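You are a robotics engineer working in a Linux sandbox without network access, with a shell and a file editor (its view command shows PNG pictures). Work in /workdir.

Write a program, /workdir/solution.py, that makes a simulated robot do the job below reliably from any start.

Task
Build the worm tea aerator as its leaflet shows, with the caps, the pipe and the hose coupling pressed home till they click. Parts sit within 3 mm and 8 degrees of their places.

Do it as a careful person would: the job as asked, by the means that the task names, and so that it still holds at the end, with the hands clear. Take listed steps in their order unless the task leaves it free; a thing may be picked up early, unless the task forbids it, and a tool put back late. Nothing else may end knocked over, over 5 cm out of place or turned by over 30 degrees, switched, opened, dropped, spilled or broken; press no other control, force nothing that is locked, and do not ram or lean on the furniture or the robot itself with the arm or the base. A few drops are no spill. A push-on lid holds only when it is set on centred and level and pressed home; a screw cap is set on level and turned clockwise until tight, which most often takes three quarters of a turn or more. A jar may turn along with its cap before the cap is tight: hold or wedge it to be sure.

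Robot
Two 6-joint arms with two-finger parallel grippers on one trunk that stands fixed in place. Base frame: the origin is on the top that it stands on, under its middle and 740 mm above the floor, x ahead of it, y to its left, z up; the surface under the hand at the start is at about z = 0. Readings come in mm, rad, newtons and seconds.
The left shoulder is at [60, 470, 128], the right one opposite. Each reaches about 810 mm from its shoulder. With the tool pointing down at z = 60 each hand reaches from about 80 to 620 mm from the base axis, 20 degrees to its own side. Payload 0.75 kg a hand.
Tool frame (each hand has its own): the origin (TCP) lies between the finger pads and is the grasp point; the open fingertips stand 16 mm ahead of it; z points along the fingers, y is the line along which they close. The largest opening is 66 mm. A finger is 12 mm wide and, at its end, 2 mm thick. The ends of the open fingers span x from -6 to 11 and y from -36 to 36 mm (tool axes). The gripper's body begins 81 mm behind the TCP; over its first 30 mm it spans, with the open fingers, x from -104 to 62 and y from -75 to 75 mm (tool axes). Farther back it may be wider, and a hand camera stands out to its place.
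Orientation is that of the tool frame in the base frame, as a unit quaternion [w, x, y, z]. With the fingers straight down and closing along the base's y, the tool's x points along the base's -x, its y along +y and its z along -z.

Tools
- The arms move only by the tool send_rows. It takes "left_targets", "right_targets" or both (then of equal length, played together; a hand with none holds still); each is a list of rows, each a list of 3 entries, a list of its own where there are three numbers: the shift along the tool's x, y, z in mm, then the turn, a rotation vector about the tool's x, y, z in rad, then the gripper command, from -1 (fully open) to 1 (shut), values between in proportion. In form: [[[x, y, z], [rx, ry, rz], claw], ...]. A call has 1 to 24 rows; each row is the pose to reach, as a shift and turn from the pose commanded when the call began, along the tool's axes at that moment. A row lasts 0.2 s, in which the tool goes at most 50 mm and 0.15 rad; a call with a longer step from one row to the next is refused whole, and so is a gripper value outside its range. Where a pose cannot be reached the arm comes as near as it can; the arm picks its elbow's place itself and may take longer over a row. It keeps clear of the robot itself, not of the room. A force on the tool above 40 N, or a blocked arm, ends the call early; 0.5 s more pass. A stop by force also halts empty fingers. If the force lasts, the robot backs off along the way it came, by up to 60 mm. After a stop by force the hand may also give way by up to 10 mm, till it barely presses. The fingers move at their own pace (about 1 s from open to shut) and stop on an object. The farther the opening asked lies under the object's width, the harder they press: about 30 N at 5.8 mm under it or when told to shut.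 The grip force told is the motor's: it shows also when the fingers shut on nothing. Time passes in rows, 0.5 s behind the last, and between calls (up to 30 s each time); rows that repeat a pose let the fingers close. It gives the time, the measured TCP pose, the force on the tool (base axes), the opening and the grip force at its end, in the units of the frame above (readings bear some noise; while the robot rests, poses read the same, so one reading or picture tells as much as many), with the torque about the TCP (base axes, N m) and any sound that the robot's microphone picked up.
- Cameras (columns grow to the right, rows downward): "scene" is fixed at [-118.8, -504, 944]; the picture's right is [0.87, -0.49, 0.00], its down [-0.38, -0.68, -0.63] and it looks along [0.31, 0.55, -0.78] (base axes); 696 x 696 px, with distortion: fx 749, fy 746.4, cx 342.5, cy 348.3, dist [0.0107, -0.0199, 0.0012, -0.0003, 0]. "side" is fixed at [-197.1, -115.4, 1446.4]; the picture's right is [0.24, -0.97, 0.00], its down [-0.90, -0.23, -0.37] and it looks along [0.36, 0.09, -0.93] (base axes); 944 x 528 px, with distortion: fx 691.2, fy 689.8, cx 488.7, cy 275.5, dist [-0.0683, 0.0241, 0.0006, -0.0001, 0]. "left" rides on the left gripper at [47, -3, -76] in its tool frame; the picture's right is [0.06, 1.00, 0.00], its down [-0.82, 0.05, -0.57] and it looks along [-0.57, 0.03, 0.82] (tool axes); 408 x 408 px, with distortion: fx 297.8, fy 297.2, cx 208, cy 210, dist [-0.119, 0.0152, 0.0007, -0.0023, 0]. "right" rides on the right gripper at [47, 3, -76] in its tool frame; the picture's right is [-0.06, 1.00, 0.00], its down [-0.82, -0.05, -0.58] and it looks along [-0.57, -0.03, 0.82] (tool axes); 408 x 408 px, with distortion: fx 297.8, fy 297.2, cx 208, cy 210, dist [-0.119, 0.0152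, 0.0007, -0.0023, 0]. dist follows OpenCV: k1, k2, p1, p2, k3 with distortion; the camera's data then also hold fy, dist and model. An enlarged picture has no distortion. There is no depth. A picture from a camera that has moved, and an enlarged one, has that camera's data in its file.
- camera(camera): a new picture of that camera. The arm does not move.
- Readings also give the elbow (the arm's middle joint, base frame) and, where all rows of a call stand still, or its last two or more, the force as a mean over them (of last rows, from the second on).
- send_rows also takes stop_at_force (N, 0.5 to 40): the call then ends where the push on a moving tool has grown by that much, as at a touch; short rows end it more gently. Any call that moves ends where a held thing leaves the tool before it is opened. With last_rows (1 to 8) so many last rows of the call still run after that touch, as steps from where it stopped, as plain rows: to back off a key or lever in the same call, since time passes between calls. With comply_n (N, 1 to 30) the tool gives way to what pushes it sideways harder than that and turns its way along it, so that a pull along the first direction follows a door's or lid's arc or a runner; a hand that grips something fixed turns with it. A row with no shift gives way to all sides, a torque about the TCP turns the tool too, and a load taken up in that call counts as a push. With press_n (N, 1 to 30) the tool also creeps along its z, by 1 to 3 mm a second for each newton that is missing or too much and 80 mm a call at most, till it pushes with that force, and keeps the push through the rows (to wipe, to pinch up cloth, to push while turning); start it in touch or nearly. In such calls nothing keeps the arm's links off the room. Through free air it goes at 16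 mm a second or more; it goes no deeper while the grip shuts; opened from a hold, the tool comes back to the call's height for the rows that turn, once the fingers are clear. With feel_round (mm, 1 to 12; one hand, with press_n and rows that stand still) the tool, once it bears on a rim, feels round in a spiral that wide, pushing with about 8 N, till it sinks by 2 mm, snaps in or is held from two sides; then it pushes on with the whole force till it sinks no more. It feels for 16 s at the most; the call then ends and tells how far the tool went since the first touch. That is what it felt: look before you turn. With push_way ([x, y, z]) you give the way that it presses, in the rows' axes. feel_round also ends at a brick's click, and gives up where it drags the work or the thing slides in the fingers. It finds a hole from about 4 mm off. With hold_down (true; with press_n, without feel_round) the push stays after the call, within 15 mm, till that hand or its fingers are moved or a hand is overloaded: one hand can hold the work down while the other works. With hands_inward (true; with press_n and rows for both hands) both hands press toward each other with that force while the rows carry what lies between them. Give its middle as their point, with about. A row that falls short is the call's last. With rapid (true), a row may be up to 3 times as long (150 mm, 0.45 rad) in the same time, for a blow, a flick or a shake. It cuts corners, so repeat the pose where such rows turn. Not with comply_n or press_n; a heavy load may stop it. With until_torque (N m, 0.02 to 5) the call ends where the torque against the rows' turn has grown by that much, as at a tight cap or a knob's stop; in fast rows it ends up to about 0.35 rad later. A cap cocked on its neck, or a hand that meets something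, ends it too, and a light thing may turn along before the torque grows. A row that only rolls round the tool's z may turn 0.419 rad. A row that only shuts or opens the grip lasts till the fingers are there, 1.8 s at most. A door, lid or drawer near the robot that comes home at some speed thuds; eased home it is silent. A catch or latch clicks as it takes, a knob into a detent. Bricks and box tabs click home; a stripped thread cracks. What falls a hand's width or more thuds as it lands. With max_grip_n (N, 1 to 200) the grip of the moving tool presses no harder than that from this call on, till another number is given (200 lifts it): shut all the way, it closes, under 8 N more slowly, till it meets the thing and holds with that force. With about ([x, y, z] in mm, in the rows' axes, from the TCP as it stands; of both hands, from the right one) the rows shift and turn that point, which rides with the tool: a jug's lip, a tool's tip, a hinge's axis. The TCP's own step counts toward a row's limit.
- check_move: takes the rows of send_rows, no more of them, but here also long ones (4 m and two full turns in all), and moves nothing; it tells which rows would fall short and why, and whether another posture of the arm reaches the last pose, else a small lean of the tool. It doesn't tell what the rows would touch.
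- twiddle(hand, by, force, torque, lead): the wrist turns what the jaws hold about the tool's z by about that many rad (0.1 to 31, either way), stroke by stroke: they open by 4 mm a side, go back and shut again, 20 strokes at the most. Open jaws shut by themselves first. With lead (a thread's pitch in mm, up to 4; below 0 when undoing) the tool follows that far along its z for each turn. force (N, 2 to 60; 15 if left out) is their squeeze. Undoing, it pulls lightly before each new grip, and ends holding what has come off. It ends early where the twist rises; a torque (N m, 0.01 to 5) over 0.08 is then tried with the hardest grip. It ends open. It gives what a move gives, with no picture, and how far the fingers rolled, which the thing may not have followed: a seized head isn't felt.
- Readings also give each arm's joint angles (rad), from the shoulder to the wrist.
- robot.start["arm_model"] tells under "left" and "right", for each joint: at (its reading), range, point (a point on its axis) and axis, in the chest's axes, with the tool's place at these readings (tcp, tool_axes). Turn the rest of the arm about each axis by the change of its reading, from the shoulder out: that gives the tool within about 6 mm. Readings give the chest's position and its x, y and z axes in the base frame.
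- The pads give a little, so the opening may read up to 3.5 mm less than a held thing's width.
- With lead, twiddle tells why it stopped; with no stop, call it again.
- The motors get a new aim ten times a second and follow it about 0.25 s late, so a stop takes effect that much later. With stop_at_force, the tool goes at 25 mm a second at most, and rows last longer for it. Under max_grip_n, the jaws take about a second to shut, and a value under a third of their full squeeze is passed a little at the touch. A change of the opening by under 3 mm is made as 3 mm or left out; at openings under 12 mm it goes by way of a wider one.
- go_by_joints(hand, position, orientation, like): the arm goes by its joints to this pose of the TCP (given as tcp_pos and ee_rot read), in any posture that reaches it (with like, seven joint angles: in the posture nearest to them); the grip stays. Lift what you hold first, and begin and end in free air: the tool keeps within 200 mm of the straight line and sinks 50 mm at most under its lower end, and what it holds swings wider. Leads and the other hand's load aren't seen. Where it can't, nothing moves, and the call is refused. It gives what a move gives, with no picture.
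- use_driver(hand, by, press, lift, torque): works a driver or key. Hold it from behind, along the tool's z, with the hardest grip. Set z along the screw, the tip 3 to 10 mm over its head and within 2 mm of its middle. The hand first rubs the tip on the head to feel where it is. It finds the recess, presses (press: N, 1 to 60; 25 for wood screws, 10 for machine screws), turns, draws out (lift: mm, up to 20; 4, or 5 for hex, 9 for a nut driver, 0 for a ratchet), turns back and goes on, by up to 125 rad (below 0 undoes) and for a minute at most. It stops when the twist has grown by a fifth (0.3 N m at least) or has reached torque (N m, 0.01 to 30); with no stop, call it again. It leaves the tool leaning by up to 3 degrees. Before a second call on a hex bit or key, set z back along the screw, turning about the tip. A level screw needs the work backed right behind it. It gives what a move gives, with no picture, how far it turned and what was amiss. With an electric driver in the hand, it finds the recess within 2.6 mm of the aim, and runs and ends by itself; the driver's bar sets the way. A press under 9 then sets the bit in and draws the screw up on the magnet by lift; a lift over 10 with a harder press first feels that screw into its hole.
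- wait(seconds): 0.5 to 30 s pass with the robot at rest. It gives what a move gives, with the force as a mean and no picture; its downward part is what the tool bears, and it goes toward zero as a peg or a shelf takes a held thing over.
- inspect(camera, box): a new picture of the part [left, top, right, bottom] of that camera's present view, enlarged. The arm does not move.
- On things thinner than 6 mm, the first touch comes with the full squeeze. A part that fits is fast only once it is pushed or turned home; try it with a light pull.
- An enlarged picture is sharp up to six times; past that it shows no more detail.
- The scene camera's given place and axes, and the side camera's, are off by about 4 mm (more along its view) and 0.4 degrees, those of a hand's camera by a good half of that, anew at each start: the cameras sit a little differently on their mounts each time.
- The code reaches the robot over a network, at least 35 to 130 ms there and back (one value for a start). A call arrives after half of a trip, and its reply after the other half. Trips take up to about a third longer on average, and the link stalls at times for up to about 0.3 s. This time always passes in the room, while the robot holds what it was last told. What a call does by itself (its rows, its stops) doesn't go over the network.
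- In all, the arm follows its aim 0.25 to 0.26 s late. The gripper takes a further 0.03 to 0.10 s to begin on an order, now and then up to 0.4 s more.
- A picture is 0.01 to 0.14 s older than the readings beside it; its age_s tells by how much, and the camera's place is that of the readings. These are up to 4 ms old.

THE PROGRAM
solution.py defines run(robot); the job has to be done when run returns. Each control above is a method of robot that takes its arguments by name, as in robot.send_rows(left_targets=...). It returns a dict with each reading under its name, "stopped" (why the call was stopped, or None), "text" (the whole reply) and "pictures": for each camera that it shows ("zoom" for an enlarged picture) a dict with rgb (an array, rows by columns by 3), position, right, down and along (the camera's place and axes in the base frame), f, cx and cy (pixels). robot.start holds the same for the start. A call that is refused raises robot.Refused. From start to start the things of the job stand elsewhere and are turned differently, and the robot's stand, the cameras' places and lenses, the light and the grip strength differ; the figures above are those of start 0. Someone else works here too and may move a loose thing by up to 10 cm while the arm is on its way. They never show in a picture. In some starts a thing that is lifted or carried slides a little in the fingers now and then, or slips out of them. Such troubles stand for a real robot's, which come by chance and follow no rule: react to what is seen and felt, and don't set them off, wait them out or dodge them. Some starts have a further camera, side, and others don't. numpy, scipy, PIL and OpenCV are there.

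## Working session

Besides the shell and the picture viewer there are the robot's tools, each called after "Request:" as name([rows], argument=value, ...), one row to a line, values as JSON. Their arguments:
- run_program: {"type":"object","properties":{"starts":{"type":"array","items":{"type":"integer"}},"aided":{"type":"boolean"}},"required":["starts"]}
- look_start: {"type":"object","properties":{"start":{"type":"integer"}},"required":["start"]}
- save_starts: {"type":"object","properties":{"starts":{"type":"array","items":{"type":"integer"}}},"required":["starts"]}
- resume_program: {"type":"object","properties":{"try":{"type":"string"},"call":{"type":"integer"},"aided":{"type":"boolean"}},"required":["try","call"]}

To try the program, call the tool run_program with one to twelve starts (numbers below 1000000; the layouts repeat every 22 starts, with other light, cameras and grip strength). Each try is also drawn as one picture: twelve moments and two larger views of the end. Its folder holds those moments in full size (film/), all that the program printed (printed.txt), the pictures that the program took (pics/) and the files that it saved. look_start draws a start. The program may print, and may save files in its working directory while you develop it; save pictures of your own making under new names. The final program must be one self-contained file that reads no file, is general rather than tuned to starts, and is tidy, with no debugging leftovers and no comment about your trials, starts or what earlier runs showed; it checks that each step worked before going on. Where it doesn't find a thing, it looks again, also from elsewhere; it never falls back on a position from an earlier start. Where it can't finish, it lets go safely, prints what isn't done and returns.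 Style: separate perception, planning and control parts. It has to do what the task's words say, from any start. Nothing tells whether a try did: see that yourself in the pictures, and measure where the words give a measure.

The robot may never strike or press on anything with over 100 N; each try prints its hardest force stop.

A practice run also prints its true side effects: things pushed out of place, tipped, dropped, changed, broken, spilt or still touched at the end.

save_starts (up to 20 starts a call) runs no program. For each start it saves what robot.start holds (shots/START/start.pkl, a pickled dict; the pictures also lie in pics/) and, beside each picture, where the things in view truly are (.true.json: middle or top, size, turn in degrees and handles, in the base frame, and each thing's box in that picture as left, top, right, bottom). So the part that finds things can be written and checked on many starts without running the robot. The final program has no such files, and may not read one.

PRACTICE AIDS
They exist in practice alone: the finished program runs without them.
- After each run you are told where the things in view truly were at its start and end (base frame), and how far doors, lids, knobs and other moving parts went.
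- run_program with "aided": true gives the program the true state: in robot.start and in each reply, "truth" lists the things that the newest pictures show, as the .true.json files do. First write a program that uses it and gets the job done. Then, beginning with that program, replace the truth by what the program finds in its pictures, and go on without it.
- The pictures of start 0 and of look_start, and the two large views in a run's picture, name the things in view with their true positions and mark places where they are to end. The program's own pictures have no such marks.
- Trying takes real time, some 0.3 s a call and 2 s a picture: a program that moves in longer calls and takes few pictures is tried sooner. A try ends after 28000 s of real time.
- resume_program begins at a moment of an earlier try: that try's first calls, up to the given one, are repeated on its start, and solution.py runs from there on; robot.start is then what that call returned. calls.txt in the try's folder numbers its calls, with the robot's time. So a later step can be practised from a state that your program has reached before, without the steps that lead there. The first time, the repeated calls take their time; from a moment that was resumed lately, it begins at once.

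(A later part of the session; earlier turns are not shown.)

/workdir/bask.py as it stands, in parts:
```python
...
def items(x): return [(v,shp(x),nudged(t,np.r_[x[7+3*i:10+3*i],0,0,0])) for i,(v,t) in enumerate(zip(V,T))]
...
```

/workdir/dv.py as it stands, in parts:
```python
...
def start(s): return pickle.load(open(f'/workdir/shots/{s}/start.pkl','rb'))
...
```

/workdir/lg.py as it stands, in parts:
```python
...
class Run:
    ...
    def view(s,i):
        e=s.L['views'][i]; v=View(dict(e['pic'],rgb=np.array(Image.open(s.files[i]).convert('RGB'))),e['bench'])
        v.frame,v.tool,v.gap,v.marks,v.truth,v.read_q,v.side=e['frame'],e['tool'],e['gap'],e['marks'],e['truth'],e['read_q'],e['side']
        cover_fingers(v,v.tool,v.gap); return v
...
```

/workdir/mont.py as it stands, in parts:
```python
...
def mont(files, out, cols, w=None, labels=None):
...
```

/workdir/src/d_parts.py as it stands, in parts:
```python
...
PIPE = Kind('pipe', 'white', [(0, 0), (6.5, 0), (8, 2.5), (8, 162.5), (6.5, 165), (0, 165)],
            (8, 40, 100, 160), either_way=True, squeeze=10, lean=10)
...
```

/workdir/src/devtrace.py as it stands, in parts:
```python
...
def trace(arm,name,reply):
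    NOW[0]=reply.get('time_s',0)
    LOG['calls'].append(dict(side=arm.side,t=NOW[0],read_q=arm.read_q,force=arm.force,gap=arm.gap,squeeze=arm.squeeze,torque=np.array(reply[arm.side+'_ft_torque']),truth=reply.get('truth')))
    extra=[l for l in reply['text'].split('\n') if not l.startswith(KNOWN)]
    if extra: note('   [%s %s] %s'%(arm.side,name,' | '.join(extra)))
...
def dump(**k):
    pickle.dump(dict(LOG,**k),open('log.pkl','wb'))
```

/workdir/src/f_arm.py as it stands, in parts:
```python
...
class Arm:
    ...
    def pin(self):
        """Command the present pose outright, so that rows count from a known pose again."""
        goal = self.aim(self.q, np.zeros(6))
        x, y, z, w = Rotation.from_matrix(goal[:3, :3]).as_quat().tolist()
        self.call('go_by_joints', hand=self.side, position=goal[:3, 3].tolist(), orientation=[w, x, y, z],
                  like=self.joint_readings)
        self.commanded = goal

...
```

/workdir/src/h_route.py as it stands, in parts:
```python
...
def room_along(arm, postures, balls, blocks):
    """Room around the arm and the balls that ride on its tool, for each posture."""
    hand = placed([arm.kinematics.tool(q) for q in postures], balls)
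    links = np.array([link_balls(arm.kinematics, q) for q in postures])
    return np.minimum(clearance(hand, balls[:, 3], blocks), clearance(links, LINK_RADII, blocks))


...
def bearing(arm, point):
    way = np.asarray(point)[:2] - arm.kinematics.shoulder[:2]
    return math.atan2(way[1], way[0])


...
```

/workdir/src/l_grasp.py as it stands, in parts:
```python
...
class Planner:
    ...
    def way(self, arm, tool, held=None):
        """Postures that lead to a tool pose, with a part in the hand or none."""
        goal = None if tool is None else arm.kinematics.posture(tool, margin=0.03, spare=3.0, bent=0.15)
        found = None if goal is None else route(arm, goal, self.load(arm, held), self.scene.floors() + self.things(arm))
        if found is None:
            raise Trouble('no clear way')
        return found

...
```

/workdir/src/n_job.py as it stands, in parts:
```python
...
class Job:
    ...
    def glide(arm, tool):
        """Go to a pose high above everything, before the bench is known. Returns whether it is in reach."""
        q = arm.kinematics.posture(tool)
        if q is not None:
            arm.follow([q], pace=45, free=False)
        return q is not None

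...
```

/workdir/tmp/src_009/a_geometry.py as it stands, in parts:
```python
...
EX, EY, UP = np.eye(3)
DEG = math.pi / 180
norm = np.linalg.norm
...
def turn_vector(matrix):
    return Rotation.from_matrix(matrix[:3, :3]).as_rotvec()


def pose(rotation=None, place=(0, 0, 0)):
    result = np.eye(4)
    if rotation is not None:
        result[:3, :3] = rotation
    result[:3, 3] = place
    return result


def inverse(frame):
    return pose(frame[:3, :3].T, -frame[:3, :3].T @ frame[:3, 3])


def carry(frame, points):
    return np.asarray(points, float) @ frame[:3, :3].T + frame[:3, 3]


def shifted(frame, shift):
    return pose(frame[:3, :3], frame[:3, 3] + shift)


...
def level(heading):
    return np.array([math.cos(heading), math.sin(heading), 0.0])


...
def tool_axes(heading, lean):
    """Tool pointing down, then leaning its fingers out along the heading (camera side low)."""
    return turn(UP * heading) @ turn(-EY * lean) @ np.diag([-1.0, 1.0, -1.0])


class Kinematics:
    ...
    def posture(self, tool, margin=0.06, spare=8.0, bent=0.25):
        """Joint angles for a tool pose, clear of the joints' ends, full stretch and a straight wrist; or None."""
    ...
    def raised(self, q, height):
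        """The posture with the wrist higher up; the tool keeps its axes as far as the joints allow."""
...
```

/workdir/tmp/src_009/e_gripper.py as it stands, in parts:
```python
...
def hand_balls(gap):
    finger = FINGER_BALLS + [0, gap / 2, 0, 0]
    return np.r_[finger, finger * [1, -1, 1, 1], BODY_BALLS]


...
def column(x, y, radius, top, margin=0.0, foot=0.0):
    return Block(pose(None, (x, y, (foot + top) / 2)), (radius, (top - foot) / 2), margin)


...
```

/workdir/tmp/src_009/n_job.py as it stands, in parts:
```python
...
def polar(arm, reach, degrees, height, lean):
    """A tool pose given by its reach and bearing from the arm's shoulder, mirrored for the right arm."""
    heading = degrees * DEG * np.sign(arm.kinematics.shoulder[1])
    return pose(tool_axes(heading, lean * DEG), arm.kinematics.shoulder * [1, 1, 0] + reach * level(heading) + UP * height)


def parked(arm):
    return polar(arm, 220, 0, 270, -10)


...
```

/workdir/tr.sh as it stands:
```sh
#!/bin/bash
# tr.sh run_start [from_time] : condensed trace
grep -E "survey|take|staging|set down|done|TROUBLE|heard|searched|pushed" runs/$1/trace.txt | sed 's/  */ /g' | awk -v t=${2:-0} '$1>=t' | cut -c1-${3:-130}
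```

View /workdir/tmp/m.png

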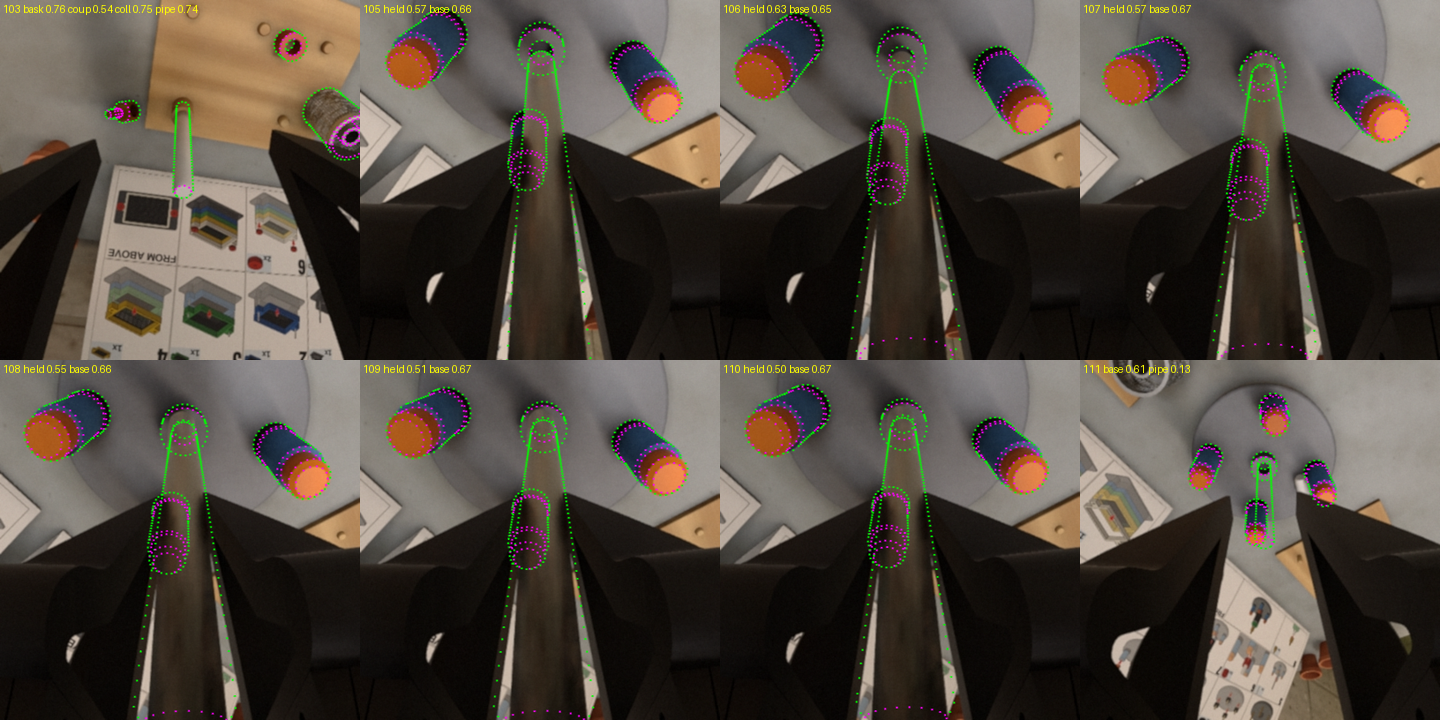

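```bash
cd /workdir && cat > tmp/p1.py <<'E'
import sys; sys.path.insert(0,'/workdir')
from lg import *
R=Run('013_start2'); out=[];lab=[]
for i in (105,106,108,110):
    v=R.view(i); im=np.clip((v.rgb/255.)**.6*300,0,255).astype(np.uint8)
    out.append(im); lab.append(str(i))
for i in (105,106,108,110):
    v=R.view(i); im=np.clip((v.rgb/255.)**.8*330,0,255).astype(np.uint8)
    out.append(cv2.resize(im[10:130,145:265],(408,408),interpolation=cv2.INTER_CUBIC)); lab.append(str(i))
    m=v.marks[0]; print(i,(inverse(v.tool)@m[1])[:3,2:].T, carry(inverse(v.tool)@m[1],PIPE.mouth))
mont(out,'tmp/m.png',4,408,lab)
E
python3 tmp/p1.py; for s in 0 2 8 10; do grep -E "take|sunk|press |seen|pushed|held" runs/013_start$s/trace.txt | sed 's/  */ /g' | awk '/take/{k=$5} !/take/{print k,$0}' | grep -E "^cap" | grep -v held| cut -d' ' -f1,5- | cut -c1-90 | head -24; done
```

```text
105 [[-0.17  0.01 -0.99]
 [ 5.37 -0.36 20.19]] [ 19.05  -0.93 101.55]
106 [[ 0.01  0.01 -1.  ]
 [ 7.1  -0.35 22.67]] [  6.28  -1.1  105.16]
108 [[-0.04 -0.   -1.  ]
 [ 7.88  0.11 22.83]] [ 11.52   0.2  105.25]
110 [[-0.07  0.   -1.  ]
 [ 8.4  -0.11 24.01]] [ 14.11  -0.26 106.31]
cap v80 sunk [ 1.21 -2.1 -0.74] force [-0.5 -0.3 5.9] sight [ 0.35 -0.48 -0.81]
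cap v81 sunk [-0.25 0.14 -7.92] force [ 3.2 -4.5 3.4] sight [ 0.35 -0.46 -0.82]
cap v81 press 8 [-0.16 -0.01 1.64] [ 0.05 -0.09 0.01] force [ 3.5 -5.3 9.2]
cap v81 press 14 [-0.26 0.39 0.44] [ 0.04 -0.09 0.11] force [ 4.4 -6.4 16.4]
cap v86 sunk [-0.15 -0.86 -7.61] force [ 0.7 -1.3 0.3] sight [ 0.26 -0.51 -0.82]
cap v86 press 8 [ 0.07 -0.09 1.43] [-0.05 -0.2 -0.03] force [-0.5 1.5 6. ]
cap v86 press 14 [-0.38 0.22 0.35] [ 0.02 -0.09 0.03] force [ 2.3 -4.8 16.6]
cap v79 sunk [-0.7 0.83 -8.56] force [-5.2 9.5 -2.7] sight [ 0.38 -0.68 -0.63]
cap v79 press 8 [-0.66 0.36 1.26] [-0.08 -0.1 -0.21] force [-3.3 6.1 3.7]
cap v79 press 14 [-0.27 -0.24 0.36] [-0.1 -0.08 -0.11] force [-1.5 2.4 10.2]
cap v84 sunk [ 0.08 -0.47 -8.03] force [ 2.8 -8.1 1.7] sight [ 0.25 -0.64 -0.72]
cap v84 press 8 [ 0.24 -0.13 0.87] [-0.29 -0.04 -0. ] force [-0.4 -1.6 6.8]
cap v84 press 14 [ 0.01 -0.41 0.26] [-0.22 0.02 -0.17] force [ 3.9 -11.4 15.9]
cap v89 sunk [ 0.64 -0.71 -6.65] force [ 4.6 -6. 2.2] sight [ 0.32 -0.46 -0.83]
cap v89 press 8 [ 0.22 -0.35 1.45] [-0.18 -0.18 -0. ] force [-1.8 2.8 4.6]
cap v89 press 14 [-0.01 -0.13 0.15] [-0.13 -0.08 -0.01] force [ 4.8 -7.2 15.8]
cap v100 sunk [ 0.81 -0.47 -7.12] force [ 0.5 -1.1 2. ] sight [ 0.16 -0.9 -0.4 ]
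cap v100 press 8 [0.46 0.16 0.67] [ 0.17 -0.75 -0.59] force [-0.8 0.7 6.7]
cap v100 press 14 [ 0.17 0.34 -0.34] [ 0.43 -0.83 -0.64] force [ 0.2 -2.1 13.2]
cap v81 sunk [-0.64 0.38 -6.78] force [-1.3 1.6 -0.5] sight [ 0.39 -0.68 -0.62]
cap v81 press 8 [-0.21 -0. 0.91] [ 0.04 -0.08 -0.01] force [-1.4 3.3 6.3]
cap v81 press 14 [-0.12 -0.18 0.1 ] [-0.13 -0.14 -0.09] force [-1. 0.8 9.3]
cap v86 sunk [ 0.29 0.02 -6.8 ] force [-0.1 0.2 1.2] sight [ 0.25 -0.62 -0.74]
cap v86 press 8 [ 0.22 -0.1 1.2 ] [-0.1 0.03 0.25] force [-1.9 2.3 7.8]
cap v86 press 14 [-0.15 0.35 0.11] [0.04 0.23 0.28] force [-2.2 6.1 9.7]
cap v91 sunk [ 0.11 0.17 -7.41] force [ 2.9 -3.9 2. ] sight [ 0.32 -0.46 -0.83]
cap v91 press 8 [0.13 0.12 0.41] [ 0.06 -0.07 0.12] force [-4. 4.6 2.4]
cap v91 press 14 [-0.07 0.33 -0.49] [ 0.08 0.19 -0. ] force [ 2.3 -3.5 14.2]
cap v81 sunk [-0.16 -0.55 -6.41] force [ 2.3 -6. 2.1] sight [ 0.35 -0.6 -0.72]
cap v81 press 8 [-0.03 -0.83 1.19] [-0.33 -0.06 -0.07] force [ 2.4 -5.8 9.7]
cap v81 press 14 [-0.46 -0.42 0.41] [-0.28 0.02 -0.13] force [ 1.3 -1.5 12.5]
cap v86 sunk [-0.34 -0.02 -7.72] force [-2.1 4.7 0.1] sight [ 0.19 -0.53 -0.82]
cap v86 press 8 [-0.23 -0.39 2.21] [-0.24 0.03 -0.15] force [-0.9 -2.4 8.2]
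cap v86 press 14 [-0.55 0.21 1.08] [ 0.02 -0.01 -0.23] force [-2.6 5.6 12.2]
cap v91 sunk [-0.59 -0.35 -8.31] force [-2.2 3.8 -1.8] sight [ 0.33 -0.47 -0.82]
cap v91 press 8 [ 0.54 -0.36 0.5 ] [-0. -0.02 -0.14] force [-1.4 1.5 3.8]
cap v91 press 14 [-0.19 -0.44 -0.58] [ 0.05 0.08 -0.14] force [ 3.4 -2.9 10.8]
cap v96 sunk [ 0.39 0.46 -7.59] force [-3.1 10. -3.3] sight [ 0.04 -0.03 -1. ]
cap v96 press 8 [-0.08 0.5 1.04] [-0.04 0.08 -0.13] force [ 3.1 -6.6 10.9]
```

View /workdir/tmp/m.png

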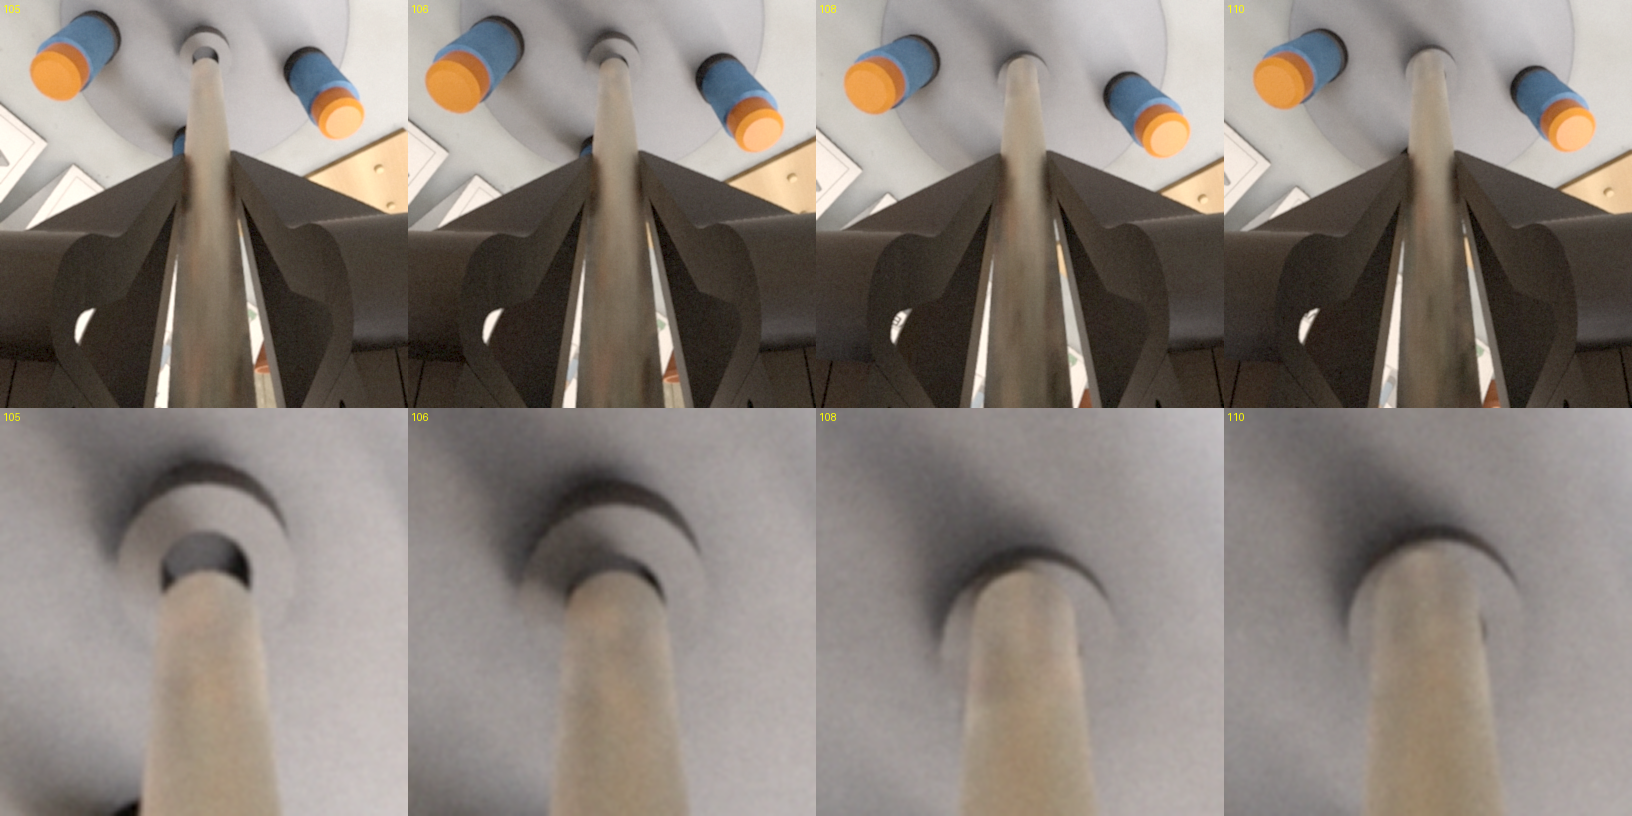

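```bash
cd /workdir && cat > st.py <<'E'
"""st.py run : statistics from traces"""
import sys,re,glob,numpy as np,collections
np.set_printoptions(precision=2,suppress=True,linewidth=170)
def nums(s): return [float(x) for x in re.findall(r'-?\d+\.?\d*(?:e-?\d+)?',s)]
S=collections.defaultdict(list)
for f in sorted(sum([glob.glob('runs/%s_start*/trace.txt'%r) for r in sys.argv[1:]],[])):
    k=None; first=True
    for l in open(f):
        w=l.split(); body=' '.join(w[3:]); n=nums(body)
        if w[3]=='take': k=w[4]; first=True; tries=0
        if w[3]=='held':
            S[k,'held1' if first else 'held2'].append(n[:1]+n[2:]); first=False
            if np.linalg.norm(n[2:5])>2.6 or np.linalg.norm(n[5:8])>4.5 or n[0]<.5: print(f[5:17],w[0],w[2],k,body)
        if w[3]=='sunk': S[k,'sunk'].append(n[:3]); tries+=1; S[k,'first ok'].append([n[2]<-4.5]) if tries==1 else 0
        if w[3]=='down': S[k,'down'].append([n[1],n[2],n[3]-n[0]])
        if w[3]=='check': S[k,'check'].append([n[0],n[5]])
        if w[3]=='grasp': S[k,'miss'].append(n[:3]) if abs(n[2])<10 else 0
for (k,t),v in sorted(S.items(),key=lambda x:(x[0][1],x[0][0])):
    v=np.array(v,float); print(t,k,len(v),'mean',v.mean(0),'sd',v.std(0), 'min %.2f'%v[:,0].min() if t in('check','held1','held2') else '')
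E
python3 st.py 013
```

```text
013_start0/t 305.9 v55 stone held 0.92 121 [ 0.84 0.03 3.17 -0.2 0.42 0.04]
013_start0/t 480.8 v79 cap held 0.76 93 [-1.49 0.03 2.44 -0.19 0.46 0.03]
013_start2/t 745.7 v106 pipe held 0.63 95 [ 1.72 0.01 2.48 0.13 -10.06 -0.02]
check basket 1 mean [ 0.74 -0.12] sd [0. 0.] min 0.74
check cap 13 mean [0.81 0.35] sd [0.04 0.47] min 0.73
check collar 1 mean [0.79 0.28] sd [0. 0.] min 0.79
check coupling 1 mean [0.72 0.41] sd [0. 0.] min 0.72
check gasket 16 mean [0.89 0.42] sd [0.02 0.46] min 0.85
check lid 1 mean [0.77 0.01] sd [0. 0.] min 0.77
check pipe 3 mean [0.37 0.05] sd [0.3 0.4] min 0.13
check stone 16 mean [0.86 0.88] sd [0.03 0.54] min 0.81
down basket 1 mean [ 0.59 -0.1   1.49] sd [0. 0. 0.] 
down cap 13 mean [0.12 0.24 0.3 ] sd [0.37 0.44 0.46] 
down collar 1 mean [-1.27 -0.49 -0.24] sd [0. 0. 0.] 
down coupling 1 mean [ 0.43 -0.53 -1.53] sd [0. 0. 0.] 
down gasket 16 mean [ 0.11 -0.4   1.42] sd [0.42 0.44 1.01] 
down lid 1 mean [-0.4   0.03  1.48] sd [0. 0. 0.] 
down pipe 2 mean [-0.1   0.33  0.28] sd [0.08 0.75 1.15] 
down stone 16 mean [ 0.09 -0.15  1.25] sd [0.31 0.39 0.83] 
first ok basket 1 mean [1.] sd [0.] 
first ok cap 13 mean [0.92] sd [0.27] 
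first ok collar 1 mean [1.] sd [0.] 
first ok coupling 1 mean [1.] sd [0.] 
first ok gasket 16 mean [1.] sd [0.] 
first ok lid 1 mean [1.] sd [0.] 
first ok pipe 2 mean [0.5] sd [0.5] 
first ok stone 16 mean [0.88] sd [0.33] 
held1 basket 1 mean [ 0.55 -1.56 -0.1   0.58 -0.01  0.54  0.  ] sd [0. 0. 0. 0. 0. 0. 0.] min 0.55
held1 cap 18 mean [ 0.86 -0.1  -0.    0.05  0.02  0.15 -0.04] sd [0.05 0.49 0.08 0.8  0.14 0.48 0.09] min 0.76
held1 collar 1 mean [ 0.82  0.16 -0.01 -0.08  0.14 -0.63 -0.16] sd [0. 0. 0. 0. 0. 0. 0.] min 0.82
held1 coupling 1 mean [ 0.8  -0.25  0.11 -1.11  0.19 -0.38 -0.18] sd [0. 0. 0. 0. 0. 0. 0.] min 0.80
held1 gasket 16 mean [ 0.76 -0.66  0.03  1.29  0.06 -0.76 -0.03] sd [0.04 0.24 0.13 0.27 0.18 0.54 0.06] min 0.71
held1 lid 1 mean [ 0.86  0.98 -0.03  0.03  0.15  0.13 -0.03] sd [0. 0. 0. 0. 0. 0. 0.] min 0.86
held1 pipe 2 mean [ 0.62  0.64 -0.2  -0.57  0.15 -0.5  -0.03] sd [0.05 0.07 0.17 0.51 0.21 0.07 0.04] min 0.57
held1 stone 16 mean [ 0.9  -0.16  0.02  0.13 -0.02  0.21  0.01] sd [0.06 0.61 0.07 0.83 0.16 0.42 0.08] min 0.73
held2 basket 2 mean [ 0.55 -0.01  0.04  0.01 -0.03  0.01  0.01] sd [0.01 0.03 0.01 0.02 0.02 0.01 0.01] min 0.54
held2 cap 14 mean [ 0.85  0.1  -0.   -0.14  0.04  0.16 -0.02] sd [0.05 0.08 0.01 0.12 0.05 0.14 0.02] min 0.74
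held2 collar 2 mean [0.82 0.02 0.   0.14 0.01 0.42 0.01] sd [0.02 0.03 0.   0.03 0.01 0.24 0.01] min 0.80
held2 coupling 1 mean [ 0.77  0.02  0.03  0.01  0.07  0.   -0.06] sd [0. 0. 0. 0. 0. 0. 0.] min 0.77
held2 gasket 32 mean [ 0.76  0.1   0.01 -0.17  0.06 -0.22 -0.02] sd [0.08 0.3  0.04 0.69 0.12 0.95 0.04] min 0.63
held2 lid 2 mean [ 0.85  0.01  0.01 -0.01 -0.02  0.01  0.02] sd [0.01 0.   0.01 0.01 0.06 0.07 0.02] min 0.84
held2 pipe 6 mean [ 0.56  0.38  0.02  0.61 -0.09 -0.83  0.  ] sd [0.05 0.73 0.18 0.98 0.26 4.17 0.02] min 0.50
held2 stone 36 mean [ 0.89  0.01  0.   -0.02  0.01  0.15 -0.01] sd [0.06 0.05 0.01 0.07 0.04 0.44 0.04] min 0.70
miss basket 2 mean [-0.99 -0.38  0.04] sd [0. 0. 0.] 
miss cap 36 mean [ 0.07 -0.19  0.16] sd [0.72 0.66 0.47] 
miss collar 2 mean [ 0.55 -0.7   0.48] sd [0. 0. 0.] 
miss coupling 2 mean [ 0.59 -0.61  0.54] sd [0. 0. 0.] 
miss gasket 32 mean [-0.06 -0.02  0.19] sd [0.77 0.5  0.44] 
miss lid 2 mean [-0.76 -1.13 -0.25] sd [0. 0. 0.] 
miss pipe 4 mean [-0.1   0.43  0.28] sd [0.34 0.27 0.33] 
miss stone 32 mean [ 0.02 -0.02  0.15] sd [0.42 0.64 0.5 ] 
sunk basket 1 mean [-0.08  0.59 -5.86] sd [0. 0. 0.] 
sunk cap 14 mean [ 0.05 -0.25 -6.98] sd [0.55 0.69 1.84] 
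sunk collar 1 mean [-0.46  0.22 -8.16] sd [0. 0. 0.] 
sunk coupling 1 mean [ 0.65  0.37 -5.84] sd [0. 0. 0.] 
sunk gasket 16 mean [ 0.48 -0.63 -7.83] sd [0.33 0.33 1.29] 
sunk lid 1 mean [ 0.62  0.96 -8.7 ] sd [0. 0. 0.] 
sunk pipe 4 mean [ 0.92  1.34 -5.7 ] sd [0.47 1.11 2.11] 
sunk stone 20 mean [ 0.23 -0.21 -6.58] sd [0.52 1.02 2.33] 
```

```bash
cd /workdir
cat > solution.py <<'E'
import sys,pickle,time; sys.path.insert(0,'/workdir/src')
from n_job import *
def run(robot):
    job=Job(robot); rng=np.random.default_rng(int(robot.start['left_tcp_pos'][0]*10)); out=[]
    for arm in job.arms: arm.pin()
    for arm in job.arms: job.glide(arm,parked(arm))
    t0=time.time()
    for arm in job.arms:
        sg=np.sign(arm.kinematics.shoulder[1]); job.glide(arm,polar(arm,280,-35,260,0)); n=0
        while n<330:
            if rng.random()<.65: p=arm.kinematics.shoulder*[1,1,0]+rng.uniform(110,240)*level(sg*rng.uniform(-1.9,.9))
            else: p=rng.uniform(70,200)*level(sg*rng.uniform(-.7,1.7))
            p[2]=rng.choice([12,12,25,rng.uniform(30,260)])
            tool=pose(tool_axes(bearing(arm,p)+rng.uniform(-np.pi,np.pi),rng.uniform(-35,58)*DEG),p)
            q=arm.kinematics.posture(tool); hi=arm.kinematics.posture(shifted(tool,UP*60))
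            if q is None or hi is None: continue
            blocks=[column(0,0,55,700)]+[column(60,y,r,top) for y in(-470,470) for r,top in((108,22),(72,165))]
            room=room_along(arm,[q],hand_balls(66),blocks)[0]
            if room<-12 or room>24.9 and rng.random()<.75: continue
            up=arm.kinematics.raised(q,max(250-p[2],60)); way=[arm.q+(up-arm.q)*k/6 for k in range(1,7)]+[up+(q-up)*k/6 for k in range(1,7)]
            back=inverse(arm.commanded); M=[back@arm.kinematics.tool(w) for w in way]
            try: r=robot.check_move(**{arm.side+'_targets':[[m[:3,3].tolist(),turn_vector(m).tolist(),-1] for m in M]}); txt=r['text']
            except robot.Refused as e: txt='REFUSED '+str(e)
            out.append((arm.side,q,way,room,txt)); n+=1
            if n<3: print(txt)
        job.glide(arm,parked(arm))
    pickle.dump(out,open('self.pkl','wb')); print(time.time()-t0)
E
```

```text
(no output)
```

Request:
run_program(starts=[0])

```text
start 0: the program ran to its end; ended at 81 s after 668 calls; force stops 0; side effects: none; picture: runs/014_start0/film.png
truly, at the start (base frame, mm): rubber gasket middle [288.0, 501.0, 6.0], turned -148.0 degrees; air stone middle [408.0, 496.0, 23.0], turned 101.0 degrees; rubber gasket middle [448.0, 339.0, 6.0], turned 68.0 degrees; air stone middle [357.0, 367.0, 32.0], turned -16.0 degrees; rubber gasket middle [444.0, 432.0, 6.0], turned 148.0 degrees; air stone middle [355.0, 490.0, 23.0], turned -20.0 degrees; rubber gasket middle [352.0, 243.0, 15.0], turned -11.0 degrees; air stone middle [285.0, 373.0, 32.0], turned -68.0 degrees; spacer collar middle [434.0, -76.0, 11.0], turned 46.0 degrees; mesh basket middle [328.0, -175.0, 49.0], turned -157.0 degrees; basket lid middle [205.0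, -207.0, 18.0], turned -79.0 degrees; stone cap middle [201.0, 436.0, 9.0], turned -139.0 degrees; stone cap middle [196.0, 386.0, 9.0], turned -156.0 degrees; stone cap middle [202.0, 271.0, 9.0], turned 20.0 degrees; stone cap middle [226.0, 317.0, 18.0], turned 77.0 degrees; air pipe middle [368.0, -271.0, 92.0], turned -90.0 degrees
truly, at the end (base frame, mm): rubber gasket middle [288.0, 501.0, 6.0], turned -148.0 degrees; air stone middle [408.0, 496.0, 23.0], turned 101.0 degrees; rubber gasket middle [448.0, 339.0, 6.0], turned 68.0 degrees; air stone middle [357.0, 367.0, 32.0], turned -16.0 degrees; rubber gasket middle [444.0, 432.0, 6.0], turned 148.0 degrees; air stone middle [355.0, 490.0, 23.0], turned -20.0 degrees; rubber gasket middle [352.0, 243.0, 15.0], turned -11.0 degrees; air stone middle [285.0, 373.0, 32.0], turned -68.0 degrees; spacer collar middle [434.0, -76.0, 11.0], turned 46.0 degrees; mesh basket middle [328.0, -175.0, 49.0], turned -157.0 degrees; basket lid middle [205.0, -207.0, 18.0], turned -79.0 degrees; stone cap middle [201.0, 436.0, 9.0], turned -139.0 degrees; stone cap middle [196.0, 386.0, 9.0], turned -156.0 degrees; stone cap middle [202.0, 271.0, 9.0], turned 20.0 degrees; stone cap middle [226.0, 317.0, 18.0], turned 77.0 degrees; air pipe middle [368.0, -271.0, 92.0], turned -90.0 degrees
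left hand would fall short: row 12 (row 12: the arm would meet the robot's body; short by 17.0 mm and 0.017 rad; no clear posture reaches the last pose from here; it does with the tool turned by [0.052, 0.227, 0.122] rad about the base axes)
left hand would fall short: row 12 (row 12: the arm would meet the robot's body; short by 44.0 mm and 0.052 rad; no clear posture reaches the last pose from here; it does with the tool turned by [0.436, 0.052, -0.279] rad about the base axes)
right hand would fall short: row 6, 7, 8, 9, 10, 11, 12 (row 6: joint 6 at its end (1 is at the shoulder); short by 6.0 mm and 0.698 rad; another posture of the arm reaches the last pose)
right hand would fall short: row 5, 6, 7, 8, 9, 10, 11, 12 (row 5: joint 6 at its end (1 is at the shoulder); short by 11.0 mm and 0.838 rad; another posture of the arm reaches the last pose)
183.9576952457428
```

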